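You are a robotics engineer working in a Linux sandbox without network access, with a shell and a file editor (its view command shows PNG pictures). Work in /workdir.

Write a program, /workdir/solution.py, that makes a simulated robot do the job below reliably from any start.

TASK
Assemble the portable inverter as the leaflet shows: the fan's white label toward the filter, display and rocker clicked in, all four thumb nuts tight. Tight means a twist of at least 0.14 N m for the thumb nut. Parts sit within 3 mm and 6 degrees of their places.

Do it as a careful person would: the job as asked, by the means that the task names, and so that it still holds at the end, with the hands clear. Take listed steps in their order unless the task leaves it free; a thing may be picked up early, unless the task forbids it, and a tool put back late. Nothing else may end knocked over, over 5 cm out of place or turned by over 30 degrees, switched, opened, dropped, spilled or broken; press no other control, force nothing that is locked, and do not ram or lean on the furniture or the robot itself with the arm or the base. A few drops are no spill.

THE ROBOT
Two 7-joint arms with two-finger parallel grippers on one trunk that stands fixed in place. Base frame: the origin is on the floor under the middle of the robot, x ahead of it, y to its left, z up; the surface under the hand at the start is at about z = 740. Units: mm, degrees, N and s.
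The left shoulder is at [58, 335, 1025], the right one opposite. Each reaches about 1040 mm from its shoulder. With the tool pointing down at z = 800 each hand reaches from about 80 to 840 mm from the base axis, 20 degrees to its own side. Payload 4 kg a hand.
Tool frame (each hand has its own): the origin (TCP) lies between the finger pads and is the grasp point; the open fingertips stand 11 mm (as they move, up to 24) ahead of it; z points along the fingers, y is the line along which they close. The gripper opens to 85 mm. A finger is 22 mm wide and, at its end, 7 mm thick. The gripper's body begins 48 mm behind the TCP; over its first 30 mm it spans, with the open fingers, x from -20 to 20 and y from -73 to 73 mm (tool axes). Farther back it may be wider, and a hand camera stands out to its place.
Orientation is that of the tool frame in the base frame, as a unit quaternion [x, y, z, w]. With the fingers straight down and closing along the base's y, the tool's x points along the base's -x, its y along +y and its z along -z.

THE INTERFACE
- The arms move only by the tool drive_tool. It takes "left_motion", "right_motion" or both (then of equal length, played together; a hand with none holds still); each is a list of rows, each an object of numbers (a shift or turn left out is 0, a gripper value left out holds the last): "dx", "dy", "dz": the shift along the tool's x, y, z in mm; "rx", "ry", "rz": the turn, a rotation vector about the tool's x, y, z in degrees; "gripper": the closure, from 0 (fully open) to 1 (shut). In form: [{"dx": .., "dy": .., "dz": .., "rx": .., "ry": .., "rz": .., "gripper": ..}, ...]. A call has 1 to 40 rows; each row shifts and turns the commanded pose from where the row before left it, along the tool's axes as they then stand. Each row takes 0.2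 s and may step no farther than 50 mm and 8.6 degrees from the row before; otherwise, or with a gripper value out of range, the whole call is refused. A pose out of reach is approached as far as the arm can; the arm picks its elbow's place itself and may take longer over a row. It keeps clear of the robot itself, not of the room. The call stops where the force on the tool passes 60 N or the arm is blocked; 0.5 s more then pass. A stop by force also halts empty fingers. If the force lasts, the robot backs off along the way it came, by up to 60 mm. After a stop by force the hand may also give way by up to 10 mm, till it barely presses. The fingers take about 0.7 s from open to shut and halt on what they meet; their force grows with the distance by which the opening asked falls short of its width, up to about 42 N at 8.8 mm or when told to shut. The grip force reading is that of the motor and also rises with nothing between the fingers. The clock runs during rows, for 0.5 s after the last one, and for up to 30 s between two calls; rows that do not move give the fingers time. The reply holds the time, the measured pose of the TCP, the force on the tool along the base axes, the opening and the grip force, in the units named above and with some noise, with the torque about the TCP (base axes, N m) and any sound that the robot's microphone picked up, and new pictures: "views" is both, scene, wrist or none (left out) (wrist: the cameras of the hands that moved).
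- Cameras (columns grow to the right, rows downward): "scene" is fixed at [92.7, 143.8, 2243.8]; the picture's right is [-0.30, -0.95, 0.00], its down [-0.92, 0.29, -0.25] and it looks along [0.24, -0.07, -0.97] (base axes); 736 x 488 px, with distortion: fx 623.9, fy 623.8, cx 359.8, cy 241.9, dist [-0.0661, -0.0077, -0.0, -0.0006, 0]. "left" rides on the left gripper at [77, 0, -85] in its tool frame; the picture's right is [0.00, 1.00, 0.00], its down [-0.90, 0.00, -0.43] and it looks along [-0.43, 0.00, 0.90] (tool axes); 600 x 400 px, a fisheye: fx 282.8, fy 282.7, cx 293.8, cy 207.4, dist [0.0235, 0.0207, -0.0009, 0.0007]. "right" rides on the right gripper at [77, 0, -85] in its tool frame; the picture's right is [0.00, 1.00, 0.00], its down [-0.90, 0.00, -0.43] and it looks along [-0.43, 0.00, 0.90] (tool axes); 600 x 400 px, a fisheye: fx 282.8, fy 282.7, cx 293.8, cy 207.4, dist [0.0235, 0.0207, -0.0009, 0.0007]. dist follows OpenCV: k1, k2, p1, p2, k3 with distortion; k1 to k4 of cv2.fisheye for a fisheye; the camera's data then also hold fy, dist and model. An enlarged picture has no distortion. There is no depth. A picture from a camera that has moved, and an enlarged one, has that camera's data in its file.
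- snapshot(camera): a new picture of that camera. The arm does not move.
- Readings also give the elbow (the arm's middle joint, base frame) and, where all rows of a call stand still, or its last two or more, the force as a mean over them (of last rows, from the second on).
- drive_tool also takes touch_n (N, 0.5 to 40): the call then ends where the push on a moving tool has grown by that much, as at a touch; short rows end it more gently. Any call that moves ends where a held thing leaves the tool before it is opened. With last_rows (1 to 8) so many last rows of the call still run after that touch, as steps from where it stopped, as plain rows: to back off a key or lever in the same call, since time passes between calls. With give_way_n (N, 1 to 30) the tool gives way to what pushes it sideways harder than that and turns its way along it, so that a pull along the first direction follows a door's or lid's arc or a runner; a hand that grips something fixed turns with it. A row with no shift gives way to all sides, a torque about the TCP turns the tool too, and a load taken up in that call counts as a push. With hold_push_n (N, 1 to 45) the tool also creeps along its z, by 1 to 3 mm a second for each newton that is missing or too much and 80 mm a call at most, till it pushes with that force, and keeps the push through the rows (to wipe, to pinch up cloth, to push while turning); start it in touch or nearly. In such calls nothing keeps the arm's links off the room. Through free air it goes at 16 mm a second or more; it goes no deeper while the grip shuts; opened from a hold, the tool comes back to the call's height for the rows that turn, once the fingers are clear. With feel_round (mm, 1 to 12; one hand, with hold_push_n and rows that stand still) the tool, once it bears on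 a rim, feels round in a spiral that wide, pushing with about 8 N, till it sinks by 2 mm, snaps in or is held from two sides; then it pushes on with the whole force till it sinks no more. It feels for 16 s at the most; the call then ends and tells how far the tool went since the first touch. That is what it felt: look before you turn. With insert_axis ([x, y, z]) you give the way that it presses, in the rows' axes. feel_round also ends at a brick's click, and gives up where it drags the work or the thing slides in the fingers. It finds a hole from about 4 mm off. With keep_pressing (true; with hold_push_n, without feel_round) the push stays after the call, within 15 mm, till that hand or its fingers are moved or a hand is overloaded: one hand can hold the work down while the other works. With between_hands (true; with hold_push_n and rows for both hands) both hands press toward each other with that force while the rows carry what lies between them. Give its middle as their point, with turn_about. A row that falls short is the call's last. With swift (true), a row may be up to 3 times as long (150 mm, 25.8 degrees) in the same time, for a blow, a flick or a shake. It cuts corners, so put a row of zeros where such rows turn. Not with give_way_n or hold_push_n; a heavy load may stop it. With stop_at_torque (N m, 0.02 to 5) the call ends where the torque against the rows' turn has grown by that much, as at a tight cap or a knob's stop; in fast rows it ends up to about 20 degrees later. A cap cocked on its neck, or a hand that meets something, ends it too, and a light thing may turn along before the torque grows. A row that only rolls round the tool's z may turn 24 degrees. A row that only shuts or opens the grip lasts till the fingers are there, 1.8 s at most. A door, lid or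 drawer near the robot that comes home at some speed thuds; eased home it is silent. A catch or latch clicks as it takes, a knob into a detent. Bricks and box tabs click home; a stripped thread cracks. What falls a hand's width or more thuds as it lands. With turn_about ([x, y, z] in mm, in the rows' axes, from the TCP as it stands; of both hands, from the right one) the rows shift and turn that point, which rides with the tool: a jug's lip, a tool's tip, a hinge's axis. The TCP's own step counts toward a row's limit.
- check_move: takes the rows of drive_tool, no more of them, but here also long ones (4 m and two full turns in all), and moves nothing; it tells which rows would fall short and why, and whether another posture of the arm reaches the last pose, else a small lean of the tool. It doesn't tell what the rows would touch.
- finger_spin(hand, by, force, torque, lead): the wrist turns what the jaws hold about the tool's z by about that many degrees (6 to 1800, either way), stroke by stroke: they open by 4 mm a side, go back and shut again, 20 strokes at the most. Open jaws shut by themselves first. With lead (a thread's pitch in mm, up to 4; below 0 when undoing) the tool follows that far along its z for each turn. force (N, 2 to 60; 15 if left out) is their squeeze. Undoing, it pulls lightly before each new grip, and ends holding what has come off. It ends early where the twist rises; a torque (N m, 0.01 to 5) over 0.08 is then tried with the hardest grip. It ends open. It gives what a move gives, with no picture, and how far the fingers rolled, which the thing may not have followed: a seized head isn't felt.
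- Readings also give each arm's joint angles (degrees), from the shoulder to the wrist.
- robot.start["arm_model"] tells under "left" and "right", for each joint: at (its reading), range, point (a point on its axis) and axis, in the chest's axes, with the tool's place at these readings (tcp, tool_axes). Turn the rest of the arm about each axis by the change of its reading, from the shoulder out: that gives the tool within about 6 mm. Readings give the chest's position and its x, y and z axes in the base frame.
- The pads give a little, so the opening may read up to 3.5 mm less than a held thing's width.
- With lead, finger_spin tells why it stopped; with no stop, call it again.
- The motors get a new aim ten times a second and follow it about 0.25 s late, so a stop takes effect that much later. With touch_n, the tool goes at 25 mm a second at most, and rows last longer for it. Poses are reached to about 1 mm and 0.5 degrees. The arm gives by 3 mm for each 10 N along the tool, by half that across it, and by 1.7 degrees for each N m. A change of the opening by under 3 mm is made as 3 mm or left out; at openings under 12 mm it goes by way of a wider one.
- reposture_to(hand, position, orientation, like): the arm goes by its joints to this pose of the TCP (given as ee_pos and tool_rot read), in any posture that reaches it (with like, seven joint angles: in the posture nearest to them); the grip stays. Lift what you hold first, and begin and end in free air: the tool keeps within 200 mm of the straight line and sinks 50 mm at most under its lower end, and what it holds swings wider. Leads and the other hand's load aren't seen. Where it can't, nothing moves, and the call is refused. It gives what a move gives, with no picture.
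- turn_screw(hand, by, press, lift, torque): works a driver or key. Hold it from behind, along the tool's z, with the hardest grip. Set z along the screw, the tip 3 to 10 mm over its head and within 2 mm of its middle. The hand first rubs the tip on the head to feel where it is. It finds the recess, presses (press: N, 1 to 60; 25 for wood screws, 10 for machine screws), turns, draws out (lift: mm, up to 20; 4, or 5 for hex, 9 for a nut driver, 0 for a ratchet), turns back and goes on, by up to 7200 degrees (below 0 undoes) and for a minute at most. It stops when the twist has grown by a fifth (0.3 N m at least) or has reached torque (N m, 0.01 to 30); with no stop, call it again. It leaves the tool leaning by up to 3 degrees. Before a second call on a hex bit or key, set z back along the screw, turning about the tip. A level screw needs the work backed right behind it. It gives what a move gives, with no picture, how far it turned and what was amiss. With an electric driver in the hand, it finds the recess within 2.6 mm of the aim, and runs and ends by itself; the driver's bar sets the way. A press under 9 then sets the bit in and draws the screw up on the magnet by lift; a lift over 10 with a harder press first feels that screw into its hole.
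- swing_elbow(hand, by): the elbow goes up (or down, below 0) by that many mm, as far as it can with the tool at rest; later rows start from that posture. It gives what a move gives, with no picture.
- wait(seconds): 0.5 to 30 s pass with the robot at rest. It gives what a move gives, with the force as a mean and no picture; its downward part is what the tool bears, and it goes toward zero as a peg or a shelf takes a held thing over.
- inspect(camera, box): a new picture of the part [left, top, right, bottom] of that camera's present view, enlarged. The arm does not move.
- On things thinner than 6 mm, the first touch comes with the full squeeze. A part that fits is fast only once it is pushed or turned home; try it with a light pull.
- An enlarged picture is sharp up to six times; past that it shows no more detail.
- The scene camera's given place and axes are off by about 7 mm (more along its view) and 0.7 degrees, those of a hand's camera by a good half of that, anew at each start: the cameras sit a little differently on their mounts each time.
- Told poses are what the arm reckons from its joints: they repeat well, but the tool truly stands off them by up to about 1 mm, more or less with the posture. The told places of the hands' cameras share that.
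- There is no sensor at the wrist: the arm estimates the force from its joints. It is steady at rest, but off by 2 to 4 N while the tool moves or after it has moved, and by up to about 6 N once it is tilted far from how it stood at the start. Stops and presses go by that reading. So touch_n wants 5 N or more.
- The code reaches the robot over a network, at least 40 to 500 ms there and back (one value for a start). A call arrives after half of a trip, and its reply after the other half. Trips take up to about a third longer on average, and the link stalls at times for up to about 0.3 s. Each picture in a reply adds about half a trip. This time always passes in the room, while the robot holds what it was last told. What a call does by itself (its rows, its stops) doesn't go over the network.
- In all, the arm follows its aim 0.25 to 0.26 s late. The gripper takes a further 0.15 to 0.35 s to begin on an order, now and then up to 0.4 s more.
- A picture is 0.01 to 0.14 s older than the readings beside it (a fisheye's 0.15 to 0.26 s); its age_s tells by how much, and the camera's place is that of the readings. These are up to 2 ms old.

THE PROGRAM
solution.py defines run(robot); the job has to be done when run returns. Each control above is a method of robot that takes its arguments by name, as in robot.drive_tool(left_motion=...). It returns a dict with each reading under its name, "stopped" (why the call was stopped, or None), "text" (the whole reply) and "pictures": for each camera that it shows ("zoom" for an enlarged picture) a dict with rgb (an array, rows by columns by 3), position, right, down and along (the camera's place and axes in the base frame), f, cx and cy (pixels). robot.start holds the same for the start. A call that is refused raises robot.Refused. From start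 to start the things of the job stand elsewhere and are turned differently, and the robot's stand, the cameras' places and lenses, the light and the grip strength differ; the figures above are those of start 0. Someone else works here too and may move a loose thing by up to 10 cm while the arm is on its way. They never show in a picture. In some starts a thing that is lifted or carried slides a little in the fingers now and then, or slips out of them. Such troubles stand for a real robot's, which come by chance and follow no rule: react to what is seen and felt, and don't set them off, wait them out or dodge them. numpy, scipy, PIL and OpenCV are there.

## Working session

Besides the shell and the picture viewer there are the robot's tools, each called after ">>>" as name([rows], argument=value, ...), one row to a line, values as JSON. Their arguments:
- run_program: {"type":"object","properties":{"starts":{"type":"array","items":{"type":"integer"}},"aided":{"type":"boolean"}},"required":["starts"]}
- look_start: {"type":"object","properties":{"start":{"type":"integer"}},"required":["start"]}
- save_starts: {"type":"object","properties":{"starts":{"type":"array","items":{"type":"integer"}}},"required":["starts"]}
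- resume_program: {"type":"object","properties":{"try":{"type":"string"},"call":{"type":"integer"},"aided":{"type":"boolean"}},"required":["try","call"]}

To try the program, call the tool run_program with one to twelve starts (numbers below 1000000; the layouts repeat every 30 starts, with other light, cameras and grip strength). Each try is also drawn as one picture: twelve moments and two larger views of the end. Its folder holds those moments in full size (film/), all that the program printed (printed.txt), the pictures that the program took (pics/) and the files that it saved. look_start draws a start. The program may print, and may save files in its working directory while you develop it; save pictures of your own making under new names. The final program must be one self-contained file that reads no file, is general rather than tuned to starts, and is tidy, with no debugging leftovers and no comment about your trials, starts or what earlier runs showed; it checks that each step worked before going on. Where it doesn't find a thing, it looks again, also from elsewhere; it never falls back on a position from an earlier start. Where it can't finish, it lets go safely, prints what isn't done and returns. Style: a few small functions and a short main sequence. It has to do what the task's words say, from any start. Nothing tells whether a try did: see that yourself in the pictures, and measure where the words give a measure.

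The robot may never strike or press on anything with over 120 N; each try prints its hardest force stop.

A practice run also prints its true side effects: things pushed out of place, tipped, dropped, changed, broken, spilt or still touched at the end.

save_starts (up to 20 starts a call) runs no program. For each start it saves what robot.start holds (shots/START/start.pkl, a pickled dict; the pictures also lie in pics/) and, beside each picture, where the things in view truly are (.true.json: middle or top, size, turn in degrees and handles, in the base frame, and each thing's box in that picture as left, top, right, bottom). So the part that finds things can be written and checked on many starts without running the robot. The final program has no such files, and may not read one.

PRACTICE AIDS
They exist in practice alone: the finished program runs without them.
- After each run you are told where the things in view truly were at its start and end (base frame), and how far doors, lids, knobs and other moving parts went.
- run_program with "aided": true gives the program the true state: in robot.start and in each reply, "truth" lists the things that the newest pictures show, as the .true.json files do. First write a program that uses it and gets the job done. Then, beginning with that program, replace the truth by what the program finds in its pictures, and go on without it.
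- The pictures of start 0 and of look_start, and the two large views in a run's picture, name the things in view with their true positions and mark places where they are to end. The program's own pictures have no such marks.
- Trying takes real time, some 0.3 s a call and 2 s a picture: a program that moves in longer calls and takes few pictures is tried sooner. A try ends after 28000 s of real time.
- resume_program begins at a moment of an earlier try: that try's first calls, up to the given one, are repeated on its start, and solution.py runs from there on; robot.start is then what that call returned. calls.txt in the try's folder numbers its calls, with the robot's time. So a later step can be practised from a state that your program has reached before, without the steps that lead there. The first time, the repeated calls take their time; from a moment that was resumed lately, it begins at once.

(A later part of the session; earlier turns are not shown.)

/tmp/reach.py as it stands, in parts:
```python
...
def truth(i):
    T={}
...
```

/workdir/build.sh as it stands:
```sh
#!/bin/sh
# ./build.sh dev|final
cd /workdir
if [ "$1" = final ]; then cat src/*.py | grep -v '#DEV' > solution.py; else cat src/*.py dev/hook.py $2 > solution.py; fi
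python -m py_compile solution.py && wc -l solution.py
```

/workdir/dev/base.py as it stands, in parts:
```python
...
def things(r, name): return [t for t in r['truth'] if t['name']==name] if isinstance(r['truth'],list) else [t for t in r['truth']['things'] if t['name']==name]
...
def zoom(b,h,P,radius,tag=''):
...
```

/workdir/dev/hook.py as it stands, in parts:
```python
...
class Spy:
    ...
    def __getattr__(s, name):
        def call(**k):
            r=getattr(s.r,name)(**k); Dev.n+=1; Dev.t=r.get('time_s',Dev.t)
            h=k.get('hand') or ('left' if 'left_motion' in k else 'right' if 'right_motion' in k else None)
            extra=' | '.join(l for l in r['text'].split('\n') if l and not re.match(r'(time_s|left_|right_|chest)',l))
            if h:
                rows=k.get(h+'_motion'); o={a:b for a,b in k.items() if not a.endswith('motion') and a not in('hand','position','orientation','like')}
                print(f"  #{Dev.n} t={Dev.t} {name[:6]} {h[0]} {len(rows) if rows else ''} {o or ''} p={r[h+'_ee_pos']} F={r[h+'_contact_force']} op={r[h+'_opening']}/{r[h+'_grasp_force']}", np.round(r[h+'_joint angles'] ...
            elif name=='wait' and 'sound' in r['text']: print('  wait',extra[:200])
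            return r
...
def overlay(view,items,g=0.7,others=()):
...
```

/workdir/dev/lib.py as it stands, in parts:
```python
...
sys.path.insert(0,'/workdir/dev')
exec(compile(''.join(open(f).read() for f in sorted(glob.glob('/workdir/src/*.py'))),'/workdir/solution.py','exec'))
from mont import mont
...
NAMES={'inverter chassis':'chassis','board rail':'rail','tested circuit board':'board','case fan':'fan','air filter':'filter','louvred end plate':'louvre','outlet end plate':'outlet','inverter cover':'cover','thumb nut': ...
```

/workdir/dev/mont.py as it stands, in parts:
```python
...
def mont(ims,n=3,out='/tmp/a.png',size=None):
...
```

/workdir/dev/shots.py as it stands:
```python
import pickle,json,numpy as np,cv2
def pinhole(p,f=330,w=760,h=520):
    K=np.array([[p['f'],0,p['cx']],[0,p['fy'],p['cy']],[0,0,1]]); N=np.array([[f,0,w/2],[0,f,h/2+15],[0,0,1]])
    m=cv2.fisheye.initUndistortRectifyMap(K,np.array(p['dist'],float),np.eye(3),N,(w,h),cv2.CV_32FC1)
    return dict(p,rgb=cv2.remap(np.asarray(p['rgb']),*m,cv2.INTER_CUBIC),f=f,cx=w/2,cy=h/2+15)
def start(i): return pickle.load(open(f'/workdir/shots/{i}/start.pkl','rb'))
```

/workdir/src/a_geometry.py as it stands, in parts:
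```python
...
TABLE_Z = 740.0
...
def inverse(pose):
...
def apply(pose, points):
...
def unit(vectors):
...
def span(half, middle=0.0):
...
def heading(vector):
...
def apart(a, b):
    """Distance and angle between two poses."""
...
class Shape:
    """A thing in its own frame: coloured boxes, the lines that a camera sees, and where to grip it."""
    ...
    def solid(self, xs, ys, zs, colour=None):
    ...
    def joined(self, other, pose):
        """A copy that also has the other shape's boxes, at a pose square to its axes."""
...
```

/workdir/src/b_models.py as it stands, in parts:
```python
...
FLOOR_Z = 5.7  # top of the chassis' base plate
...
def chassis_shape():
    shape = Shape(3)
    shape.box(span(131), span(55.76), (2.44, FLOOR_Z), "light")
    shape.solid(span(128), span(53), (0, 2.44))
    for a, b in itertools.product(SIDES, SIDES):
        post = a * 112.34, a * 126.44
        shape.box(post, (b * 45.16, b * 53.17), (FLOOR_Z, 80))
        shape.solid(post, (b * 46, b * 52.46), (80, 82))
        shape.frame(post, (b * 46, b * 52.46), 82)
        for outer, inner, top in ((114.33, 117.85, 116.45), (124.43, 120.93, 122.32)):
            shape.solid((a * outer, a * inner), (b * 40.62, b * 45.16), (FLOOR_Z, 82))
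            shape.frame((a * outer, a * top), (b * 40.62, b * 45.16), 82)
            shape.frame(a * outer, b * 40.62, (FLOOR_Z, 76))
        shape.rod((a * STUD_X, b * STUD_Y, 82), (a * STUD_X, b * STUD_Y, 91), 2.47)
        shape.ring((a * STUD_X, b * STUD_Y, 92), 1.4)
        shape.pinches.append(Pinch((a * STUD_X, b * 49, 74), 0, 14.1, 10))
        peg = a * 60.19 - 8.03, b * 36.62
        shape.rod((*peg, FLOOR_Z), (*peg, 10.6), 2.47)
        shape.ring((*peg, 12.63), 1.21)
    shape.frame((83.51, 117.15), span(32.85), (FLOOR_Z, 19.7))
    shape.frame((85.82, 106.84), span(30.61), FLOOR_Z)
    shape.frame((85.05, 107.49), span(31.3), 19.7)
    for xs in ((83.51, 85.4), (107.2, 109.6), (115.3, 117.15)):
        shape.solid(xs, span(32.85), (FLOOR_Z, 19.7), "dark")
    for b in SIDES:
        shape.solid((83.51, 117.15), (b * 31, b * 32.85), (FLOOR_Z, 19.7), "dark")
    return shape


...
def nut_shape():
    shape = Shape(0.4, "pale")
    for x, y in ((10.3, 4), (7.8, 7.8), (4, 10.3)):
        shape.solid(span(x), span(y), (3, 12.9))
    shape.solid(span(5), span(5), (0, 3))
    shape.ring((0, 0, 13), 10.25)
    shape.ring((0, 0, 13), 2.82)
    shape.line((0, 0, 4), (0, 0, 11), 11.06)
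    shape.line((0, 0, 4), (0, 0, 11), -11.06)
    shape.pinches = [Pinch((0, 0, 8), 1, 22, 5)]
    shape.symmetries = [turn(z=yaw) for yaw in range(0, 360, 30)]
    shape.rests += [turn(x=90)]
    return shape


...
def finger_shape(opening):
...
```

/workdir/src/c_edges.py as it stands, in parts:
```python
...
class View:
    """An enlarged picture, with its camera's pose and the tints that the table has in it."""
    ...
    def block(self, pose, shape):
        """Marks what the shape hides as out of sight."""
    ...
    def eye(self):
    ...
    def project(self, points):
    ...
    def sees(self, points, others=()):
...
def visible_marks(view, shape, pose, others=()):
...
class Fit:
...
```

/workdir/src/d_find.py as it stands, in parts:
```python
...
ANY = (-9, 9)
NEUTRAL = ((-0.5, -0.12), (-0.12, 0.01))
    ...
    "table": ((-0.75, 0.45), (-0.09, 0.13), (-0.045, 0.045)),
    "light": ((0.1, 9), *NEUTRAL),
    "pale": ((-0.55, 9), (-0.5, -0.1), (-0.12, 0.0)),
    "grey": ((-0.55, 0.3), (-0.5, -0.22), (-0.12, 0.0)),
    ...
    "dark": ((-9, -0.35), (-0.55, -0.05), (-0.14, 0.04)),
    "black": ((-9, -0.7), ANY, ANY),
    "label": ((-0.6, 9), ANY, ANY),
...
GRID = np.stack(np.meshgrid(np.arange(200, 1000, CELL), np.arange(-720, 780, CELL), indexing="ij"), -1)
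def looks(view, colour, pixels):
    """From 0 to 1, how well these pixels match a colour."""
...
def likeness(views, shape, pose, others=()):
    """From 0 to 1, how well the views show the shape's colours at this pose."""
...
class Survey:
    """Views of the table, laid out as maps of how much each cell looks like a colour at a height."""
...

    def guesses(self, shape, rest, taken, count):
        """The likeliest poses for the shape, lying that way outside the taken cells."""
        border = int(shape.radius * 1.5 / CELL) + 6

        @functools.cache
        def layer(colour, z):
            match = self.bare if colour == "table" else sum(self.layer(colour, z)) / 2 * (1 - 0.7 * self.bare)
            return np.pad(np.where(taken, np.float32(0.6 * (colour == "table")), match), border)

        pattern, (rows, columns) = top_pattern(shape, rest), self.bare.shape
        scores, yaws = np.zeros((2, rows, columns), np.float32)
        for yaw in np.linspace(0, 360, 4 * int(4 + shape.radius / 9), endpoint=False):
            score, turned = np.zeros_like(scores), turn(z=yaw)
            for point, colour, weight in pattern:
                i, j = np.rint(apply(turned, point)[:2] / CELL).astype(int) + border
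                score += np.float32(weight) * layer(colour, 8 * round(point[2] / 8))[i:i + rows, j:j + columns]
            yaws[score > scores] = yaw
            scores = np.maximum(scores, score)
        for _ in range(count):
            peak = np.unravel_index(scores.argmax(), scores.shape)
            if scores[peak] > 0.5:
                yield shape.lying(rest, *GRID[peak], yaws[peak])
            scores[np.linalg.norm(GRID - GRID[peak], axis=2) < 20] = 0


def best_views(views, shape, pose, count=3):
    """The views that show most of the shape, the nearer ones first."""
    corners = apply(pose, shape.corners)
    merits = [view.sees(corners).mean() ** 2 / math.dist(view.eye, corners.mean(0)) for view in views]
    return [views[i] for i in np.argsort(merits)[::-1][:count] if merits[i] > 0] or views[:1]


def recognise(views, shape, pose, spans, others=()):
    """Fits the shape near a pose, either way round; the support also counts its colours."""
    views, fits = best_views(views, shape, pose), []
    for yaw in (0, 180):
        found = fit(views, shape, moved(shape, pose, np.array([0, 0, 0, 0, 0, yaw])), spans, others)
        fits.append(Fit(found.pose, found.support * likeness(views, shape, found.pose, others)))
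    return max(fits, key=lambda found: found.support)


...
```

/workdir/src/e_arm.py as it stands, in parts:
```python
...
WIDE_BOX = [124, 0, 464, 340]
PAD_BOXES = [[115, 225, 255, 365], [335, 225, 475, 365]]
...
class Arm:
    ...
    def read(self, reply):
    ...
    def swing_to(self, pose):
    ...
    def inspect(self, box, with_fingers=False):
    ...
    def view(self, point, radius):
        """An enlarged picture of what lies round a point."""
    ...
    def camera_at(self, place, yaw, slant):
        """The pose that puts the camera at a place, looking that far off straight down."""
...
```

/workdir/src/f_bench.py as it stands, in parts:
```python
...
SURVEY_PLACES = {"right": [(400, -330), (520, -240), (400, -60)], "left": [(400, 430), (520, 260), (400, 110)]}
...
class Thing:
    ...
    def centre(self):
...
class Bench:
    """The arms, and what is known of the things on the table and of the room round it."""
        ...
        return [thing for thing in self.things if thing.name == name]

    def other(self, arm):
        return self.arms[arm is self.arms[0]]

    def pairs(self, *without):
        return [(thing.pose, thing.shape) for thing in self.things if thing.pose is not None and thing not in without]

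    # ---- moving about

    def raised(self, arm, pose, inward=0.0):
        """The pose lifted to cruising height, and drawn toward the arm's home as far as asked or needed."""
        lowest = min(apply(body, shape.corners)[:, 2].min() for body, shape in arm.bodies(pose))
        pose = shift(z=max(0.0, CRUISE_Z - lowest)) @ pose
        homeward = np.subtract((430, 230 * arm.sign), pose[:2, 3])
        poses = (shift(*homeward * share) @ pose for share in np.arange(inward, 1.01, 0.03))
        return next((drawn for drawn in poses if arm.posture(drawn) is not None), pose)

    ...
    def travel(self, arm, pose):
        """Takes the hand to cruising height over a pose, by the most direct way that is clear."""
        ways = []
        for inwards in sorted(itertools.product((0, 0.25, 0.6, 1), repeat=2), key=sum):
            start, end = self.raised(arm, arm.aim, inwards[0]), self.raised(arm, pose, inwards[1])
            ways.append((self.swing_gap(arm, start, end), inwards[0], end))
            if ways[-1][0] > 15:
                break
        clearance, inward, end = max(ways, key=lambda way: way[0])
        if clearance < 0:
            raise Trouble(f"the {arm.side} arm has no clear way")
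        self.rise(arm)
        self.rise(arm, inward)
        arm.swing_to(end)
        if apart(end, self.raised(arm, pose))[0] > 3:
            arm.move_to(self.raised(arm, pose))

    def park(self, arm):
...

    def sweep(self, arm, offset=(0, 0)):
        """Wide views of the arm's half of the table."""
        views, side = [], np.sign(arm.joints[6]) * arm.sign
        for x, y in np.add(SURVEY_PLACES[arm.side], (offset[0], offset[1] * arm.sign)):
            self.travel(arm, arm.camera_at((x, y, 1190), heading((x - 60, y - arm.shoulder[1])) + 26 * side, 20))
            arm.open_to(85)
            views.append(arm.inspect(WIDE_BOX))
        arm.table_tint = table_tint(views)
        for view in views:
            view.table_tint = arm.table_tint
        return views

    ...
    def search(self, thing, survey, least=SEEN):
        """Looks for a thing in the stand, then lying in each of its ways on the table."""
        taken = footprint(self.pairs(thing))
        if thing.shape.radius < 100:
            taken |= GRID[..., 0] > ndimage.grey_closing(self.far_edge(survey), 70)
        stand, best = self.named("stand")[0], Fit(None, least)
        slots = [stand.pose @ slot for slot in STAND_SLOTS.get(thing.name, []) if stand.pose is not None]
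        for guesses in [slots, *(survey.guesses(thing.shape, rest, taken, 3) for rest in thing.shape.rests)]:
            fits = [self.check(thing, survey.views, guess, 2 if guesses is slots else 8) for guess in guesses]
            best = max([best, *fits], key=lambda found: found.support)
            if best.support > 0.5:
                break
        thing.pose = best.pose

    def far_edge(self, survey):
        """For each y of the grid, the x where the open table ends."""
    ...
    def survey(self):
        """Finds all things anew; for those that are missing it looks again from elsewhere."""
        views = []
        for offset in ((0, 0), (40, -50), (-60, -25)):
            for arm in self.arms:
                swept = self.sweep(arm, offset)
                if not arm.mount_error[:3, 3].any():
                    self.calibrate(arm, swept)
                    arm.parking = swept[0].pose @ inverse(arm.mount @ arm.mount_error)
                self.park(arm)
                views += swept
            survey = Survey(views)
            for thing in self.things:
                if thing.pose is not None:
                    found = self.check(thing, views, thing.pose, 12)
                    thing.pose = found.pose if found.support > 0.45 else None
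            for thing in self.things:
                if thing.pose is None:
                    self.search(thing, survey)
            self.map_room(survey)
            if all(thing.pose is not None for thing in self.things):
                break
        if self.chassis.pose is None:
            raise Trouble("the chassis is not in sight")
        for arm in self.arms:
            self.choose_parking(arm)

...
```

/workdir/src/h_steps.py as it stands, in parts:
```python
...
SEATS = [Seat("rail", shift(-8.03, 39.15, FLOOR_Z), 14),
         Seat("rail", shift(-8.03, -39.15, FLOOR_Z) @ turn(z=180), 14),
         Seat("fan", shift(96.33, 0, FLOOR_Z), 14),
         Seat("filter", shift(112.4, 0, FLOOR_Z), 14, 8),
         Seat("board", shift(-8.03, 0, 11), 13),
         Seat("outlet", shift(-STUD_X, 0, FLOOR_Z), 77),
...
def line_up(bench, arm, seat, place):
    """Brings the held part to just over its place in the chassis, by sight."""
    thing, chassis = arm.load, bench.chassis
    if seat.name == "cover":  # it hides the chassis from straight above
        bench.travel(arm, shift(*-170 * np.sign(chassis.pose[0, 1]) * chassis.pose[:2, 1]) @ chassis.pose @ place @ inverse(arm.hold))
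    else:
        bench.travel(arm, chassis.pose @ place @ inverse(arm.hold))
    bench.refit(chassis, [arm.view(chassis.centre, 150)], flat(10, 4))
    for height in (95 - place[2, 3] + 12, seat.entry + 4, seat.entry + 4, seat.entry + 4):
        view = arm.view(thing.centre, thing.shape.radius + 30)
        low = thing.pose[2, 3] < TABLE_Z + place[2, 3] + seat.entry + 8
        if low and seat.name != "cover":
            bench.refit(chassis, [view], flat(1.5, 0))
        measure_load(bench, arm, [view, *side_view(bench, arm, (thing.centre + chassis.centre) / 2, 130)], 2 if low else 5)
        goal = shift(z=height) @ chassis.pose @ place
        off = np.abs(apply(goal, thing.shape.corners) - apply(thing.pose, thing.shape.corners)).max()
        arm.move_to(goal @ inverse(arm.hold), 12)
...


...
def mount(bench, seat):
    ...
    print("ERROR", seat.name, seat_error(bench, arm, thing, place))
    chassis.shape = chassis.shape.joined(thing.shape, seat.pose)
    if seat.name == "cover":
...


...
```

View /tmp/a.png

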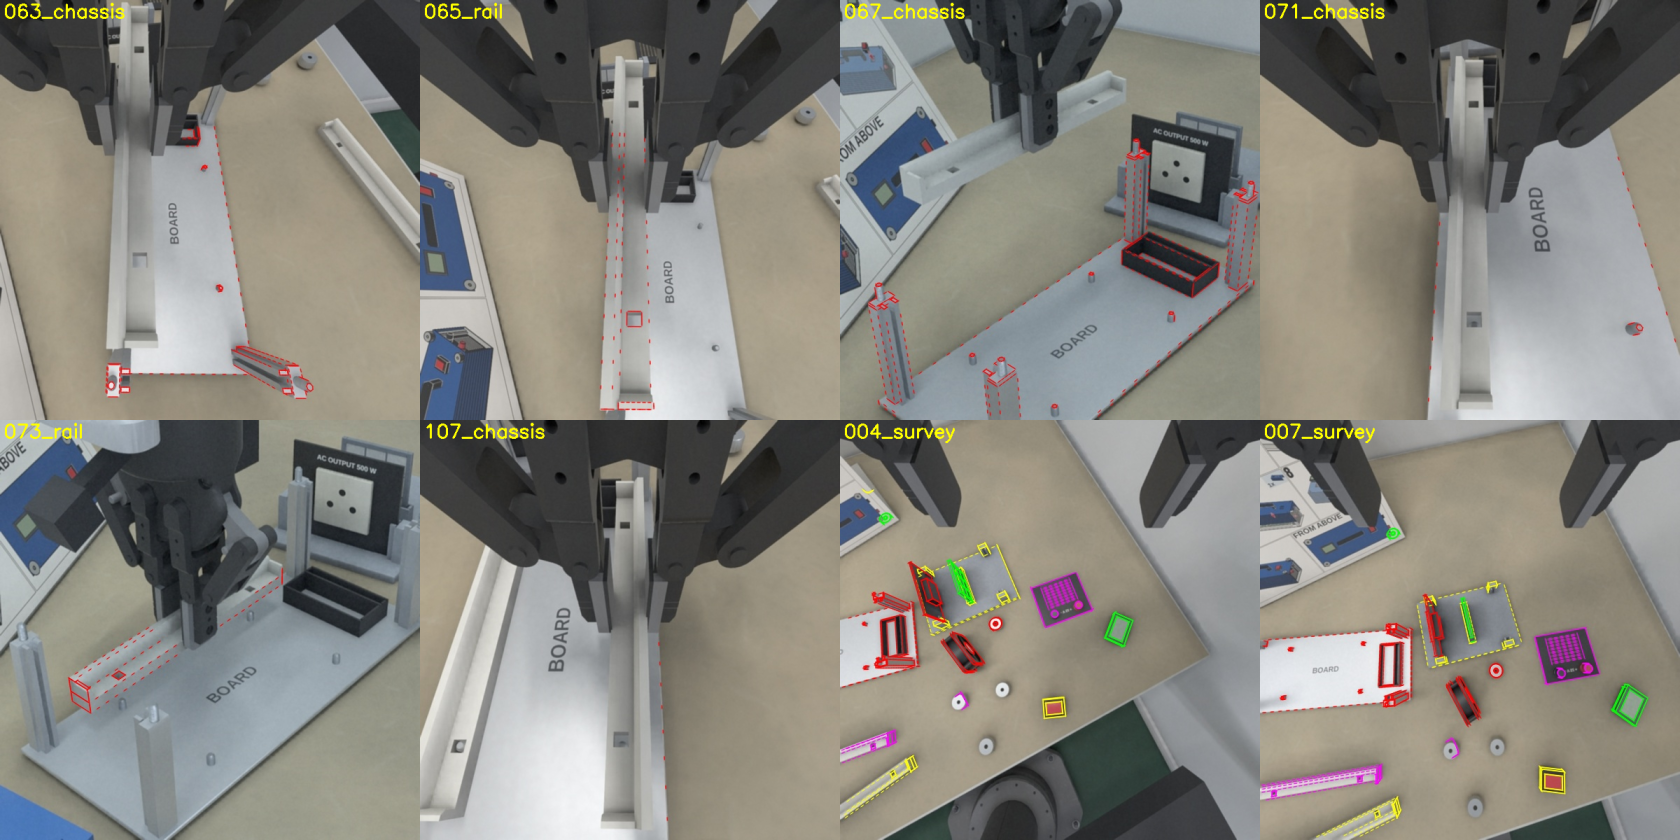

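```bash
cd /workdir && cat >> dev/lib.py <<'E'
from shots import start as shot_start
def unpickle(f):
    f=open(f,'rb'); out=[]
    while True:
        try: out.append(pickle.load(f))
        except EOFError: return out
def rundir(r): return glob.glob(f'/workdir/runs/{r}')[0]
def load_views(r,want=None):
    d=rundir(r); M=unpickle(d+'/views.pkl'); F=sorted(glob.glob(d+'/pics/*zoom.png'),key=lambda f:int(os.path.basename(f).split('_')[0])); V={}
    tint={m['side']:m['tint'] for m in M if m['tint'] is not None}; err={m['side']:m['err'] for m in M}
    st=glob.glob(d+'/state_*.pkl')
    if st:
        for h,a in zip(('right','left'),pickle.load(open(st[0],'rb'))['arms']): tint[h]=a['table_tint']; err[h]=a['mount_error']
    for m,f in zip(M,F):
        if want and not want(m): continue
        v=View(dict(rgb=cv2.imread(f)[...,::-1],f=m['f'],cx=m['c'][0],cy=m['c'][1]),m['pose']@inverse(m['err'])@err[m['side']],tint.get(m['side']))
        if m['box'] not in PAD_BOXES: v.block(m['tool'],finger_shape(round(m['opening'])))
        v.m=m; V[m['n']]=v
    return V
def states(r): return sorted(int(f.split('_')[-1][:-4]) for f in glob.glob(rundir(r)+'/state_*.pkl'))
class FakeRobot: start=shot_start(0)
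def load_bench(r,n=None):
    S=pickle.load(open(f'{rundir(r)}/state_{n or states(r)[0]}.pkl','rb')); b=Bench(FakeRobot); restore(b,S); return b
exec(open('/workdir/dev/restore.py').read())
E
cat > dev/restore.py <<'E'
def restore(b,S):
    keep=[]
    for name,pose in S['things']:
        t=next(t for t in b.things if t.name==name and t not in keep); t.pose=pose; keep.append(t)
    gone=[t for t in b.things if t not in keep]
    for seat in SEATS[:len(gone)]:
        t=next(t for t in gone if t.name==seat.name and t in b.things); b.build_in(t,seat.pose)
    room=Shape()
    for box in S['room']: room.solid(*box.T)
    b.bare,b.wall_y,b.room=S['bare'],S['wall'],[(np.eye(4),room)]
    for a,d in zip(b.arms,S['arms']): a.__dict__.update(d); a.pose=a.aim
    return len(gone)
E
python - <<'E'
import re
def sub(f,*pairs):
    s=open('/workdir/src/'+f).read()
    for a,b in zip(pairs[::2],pairs[1::2]):
        assert a in s,(f,a); s=s.replace(a,b)
    open('/workdir/src/'+f,'w').write(s)
import inspect
open('/workdir/dev/ed.py','w').write('''def sub(f,*pairs):
    import glob
    f=f if '/' in f else glob.glob('/workdir/src/'+f+'*')[0]; s=open(f).read()
    for a,b in zip(pairs[::2],pairs[1::2]):
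        assert a in s,(f,a); s=s.replace(a,b)
    open(f,'w').write(s)
def cut(f,a,b,new):
    import glob
    f=f if '/' in f else glob.glob('/workdir/src/'+f+'*')[0]; s=open(f).read()
    i=s.index(a); j=s.index(b,i+1) if b else len(s); open(f,'w').write(s[:i]+new+s[j:])
''')
E
python - <<'E'
exec(open('/workdir/dev/ed.py').read())
sub('b','(2.44, FLOOR_Z), "light"','(2.44, FLOOR_Z), "pale"','''    shape.solid(span(5), span(5), (0, 3))
''','''    shape.solid(span(5), span(5), (0, 3))
    shape.solid(span(1.3), span(1.3), (0, 13), "shade")
''')
sub('d','''    "light": ((0.1, 9), *NEUTRAL),
''','','''    "black":''','''    "shade": ((-9, -0.15), ANY, ANY),
    "black":''','''def guesses(self, shape, rest, taken, count):
        """The likeliest poses for the shape, lying that way outside the taken cells."""''','''def guesses(self, shape, rest, taken, barred, count=4):
        """The likeliest poses for the shape lying that way, outside the cells that are taken or barred."""''',
'np.float32(0.6 * (colour == "table")), match), border)','np.float32(0.6 * (colour == "table")), match * ~barred), border)',
'''def best_views(''','''def on_open_table(views, shape, pose, others):
    """From 0 to 1, how much of what is seen just round the shape is bare table."""
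    outline = cv2.convexHull(np.float32(apply(pose, shape.corners)[:, :2]))[:, 0]
    points = np.linspace(outline, np.roll(outline, 1, 0), 6, endpoint=False).reshape(-1, 2)
    points = np.insert(points + 8 * unit(points - points.mean(0)), 2, TABLE_Z, axis=1)
    matches = [looks(view, "table", view.project(points[view.sees(points, [*others, (pose, shape)])])) for view in views]
    return np.mean(np.hstack([*matches, np.ones(8)]))


def best_views(''',
'''        fits.append(Fit(found.pose, found.support * likeness(views, shape, found.pose, others)))
''','''        setting = min(1.0, 0.25 + on_open_table(views, shape, found.pose, others))
        fits.append(Fit(found.pose, found.support * likeness(views, shape, found.pose, others) * setting))
''','for yaw in (0, 180):','for yaw in (0, 180) if len(shape.symmetries) == 1 else (0,):','the support also counts its colours','the support also counts the colours on and round it')
sub('f','''        if thing.shape.radius < 100:
            taken |= GRID[..., 0] > ndimage.grey_closing(self.far_edge(survey), 70)
''','''        barred = (GRID[..., 0] > ndimage.grey_closing(self.far_edge(survey), 70)) & (thing.shape.radius < 90)
''','survey.guesses(thing.shape, rest, taken, 3)','survey.guesses(thing.shape, rest, taken, barred)','(40, -50)','(20, -40)',
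'''    # ---- moving about
''','''    def build_in(self, thing, place):
        """Makes a part one with the chassis; the cover's lines take over from those it hides."""
        self.things.remove(thing)
        self.chassis.shape = self.chassis.shape.joined(thing.shape, place)
        if thing.name == "cover":
            self.chassis.shape.marks = thing.shape.marks + [*place[:3, 3], 0, 0, 0, 0]

    # ---- moving about
''')
cut('f','    def sweep(','        arm.table_tint = table','''    def sweep_poses(self, arm, offset):
        askew = math.copysign(26, arm.joints[6] * arm.sign)  # the wrist can't point the camera at the shoulder
        places = np.add(SURVEY_PLACES[arm.side], (offset[0], offset[1] * arm.sign))
        return [arm.camera_at((*place, 1190), heading(place - arm.shoulder[:2]) + askew, 20) for place in places]

    def sweep(self, arm, offset):
        """Wide views of the arm's half of the table."""
        views = []
        for pose in self.sweep_poses(arm, offset):
            self.travel(arm, pose)
            views.append(arm.inspect(WIDE_BOX))
''')
sub('f','''        views = []
        for offset in''','''        views = []
        for arm in self.arms:
            arm.parking = self.sweep_poses(arm, (0, 0))[0]
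            self.park(arm)
        for offset in''','''                    arm.parking = swept[0].pose @ inverse(arm.mount @ arm.mount_error)
''','','''        arm.swing_to(end)
''','''        if max(apart(end, arm.aim)) > 1:
            arm.swing_to(end)
''')
cut('h','    chassis.shape = chassis.shape.joined','\n\ndef run','    bench.build_in(thing, seat.pose)\n')
sub('h','if low and seat.name != "cover":','if low and seat.name != "cover" and visible_marks(view, chassis.shape, chassis.pose, bench.pairs(chassis)).sum() > 60:')
sub('/workdir/dev/hook.py',"(time_s|left_|right_|chest)","(time_s|left_|right_|chest|\\w+ joints allow)")
E
cat > dev/t_survey.py <<'E'
exec(open('/workdir/dev/lib.py').read())
only=os.environ.get('V','')
for r in sys.argv[1:]:
    V=list(load_views(r,lambda m:m['box']==WIDE_BOX and m['n']<60).values())[:6]; b=Bench(FakeRobot); S=Survey(V); T=truth(int(rundir(r).split('start')[1])%30)
    log=[]; old=b.check
    def chk(t,*a):
        f=old(t,*a); log.append((f.support,apply(f.pose,t.shape.middle))); return f
    b.check=chk; t0=time.time(); print(r,end=' ')
    for t in b.things:
        log.clear(); b.search(t,S)
        err=lambda c:min(np.hypot(*(c-q['centre'])[:2]) for q in T if NAMES[q['name']]==t.name)
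        print(t.name[:4],'%.2f/%.2f'%(max([s for s,c in log if err(c)<9],default=0),max([s for s,c in log if err(c)>=9],default=0)),'MISS' if t.pose is None else 'BAD%s'%t.centre.round() if err(t.centre)>9 else '',end='')
        if t.name==only: print([(round(s,2),c.round()) for s,c in log])
    print('%.0fs'%(time.time()-t0))
mont([overlay(v,b.pairs()) for v in V])
E
python dev/t_survey.py 008_start100; ./build.sh dev
```

```text
008_start100 chas 0.73/0.32 cove 0.69/0.40 boar 0.64/0.37 stan 0.64/0.26 outl 0.59/0.18 filt 0.83/0.00 rail 0.71/0.34 rail 0.69/0.38 fan 0.76/0.48 disp 0.76/0.25 louv 0.87/0.34 rock 0.51/0.15 nut 0.84/0.00 nut 0.83/0.23 nut 0.83/0.23 nut 0.80/0.33 22s
1593 solution.py
```

```bash
cd /workdir && ls && wc -l src/*.py
```

```text
__pycache__
build.sh
dev
pics
runs
shots
solution.py
src
start0
  167 src/a_geometry.py
  256 src/b_models.py
  222 src/c_edges.py
  156 src/d_find.py
  136 src/e_arm.py
  229 src/f_bench.py
  148 src/g_plan.py
  202 src/h_steps.py
 1516 total
```

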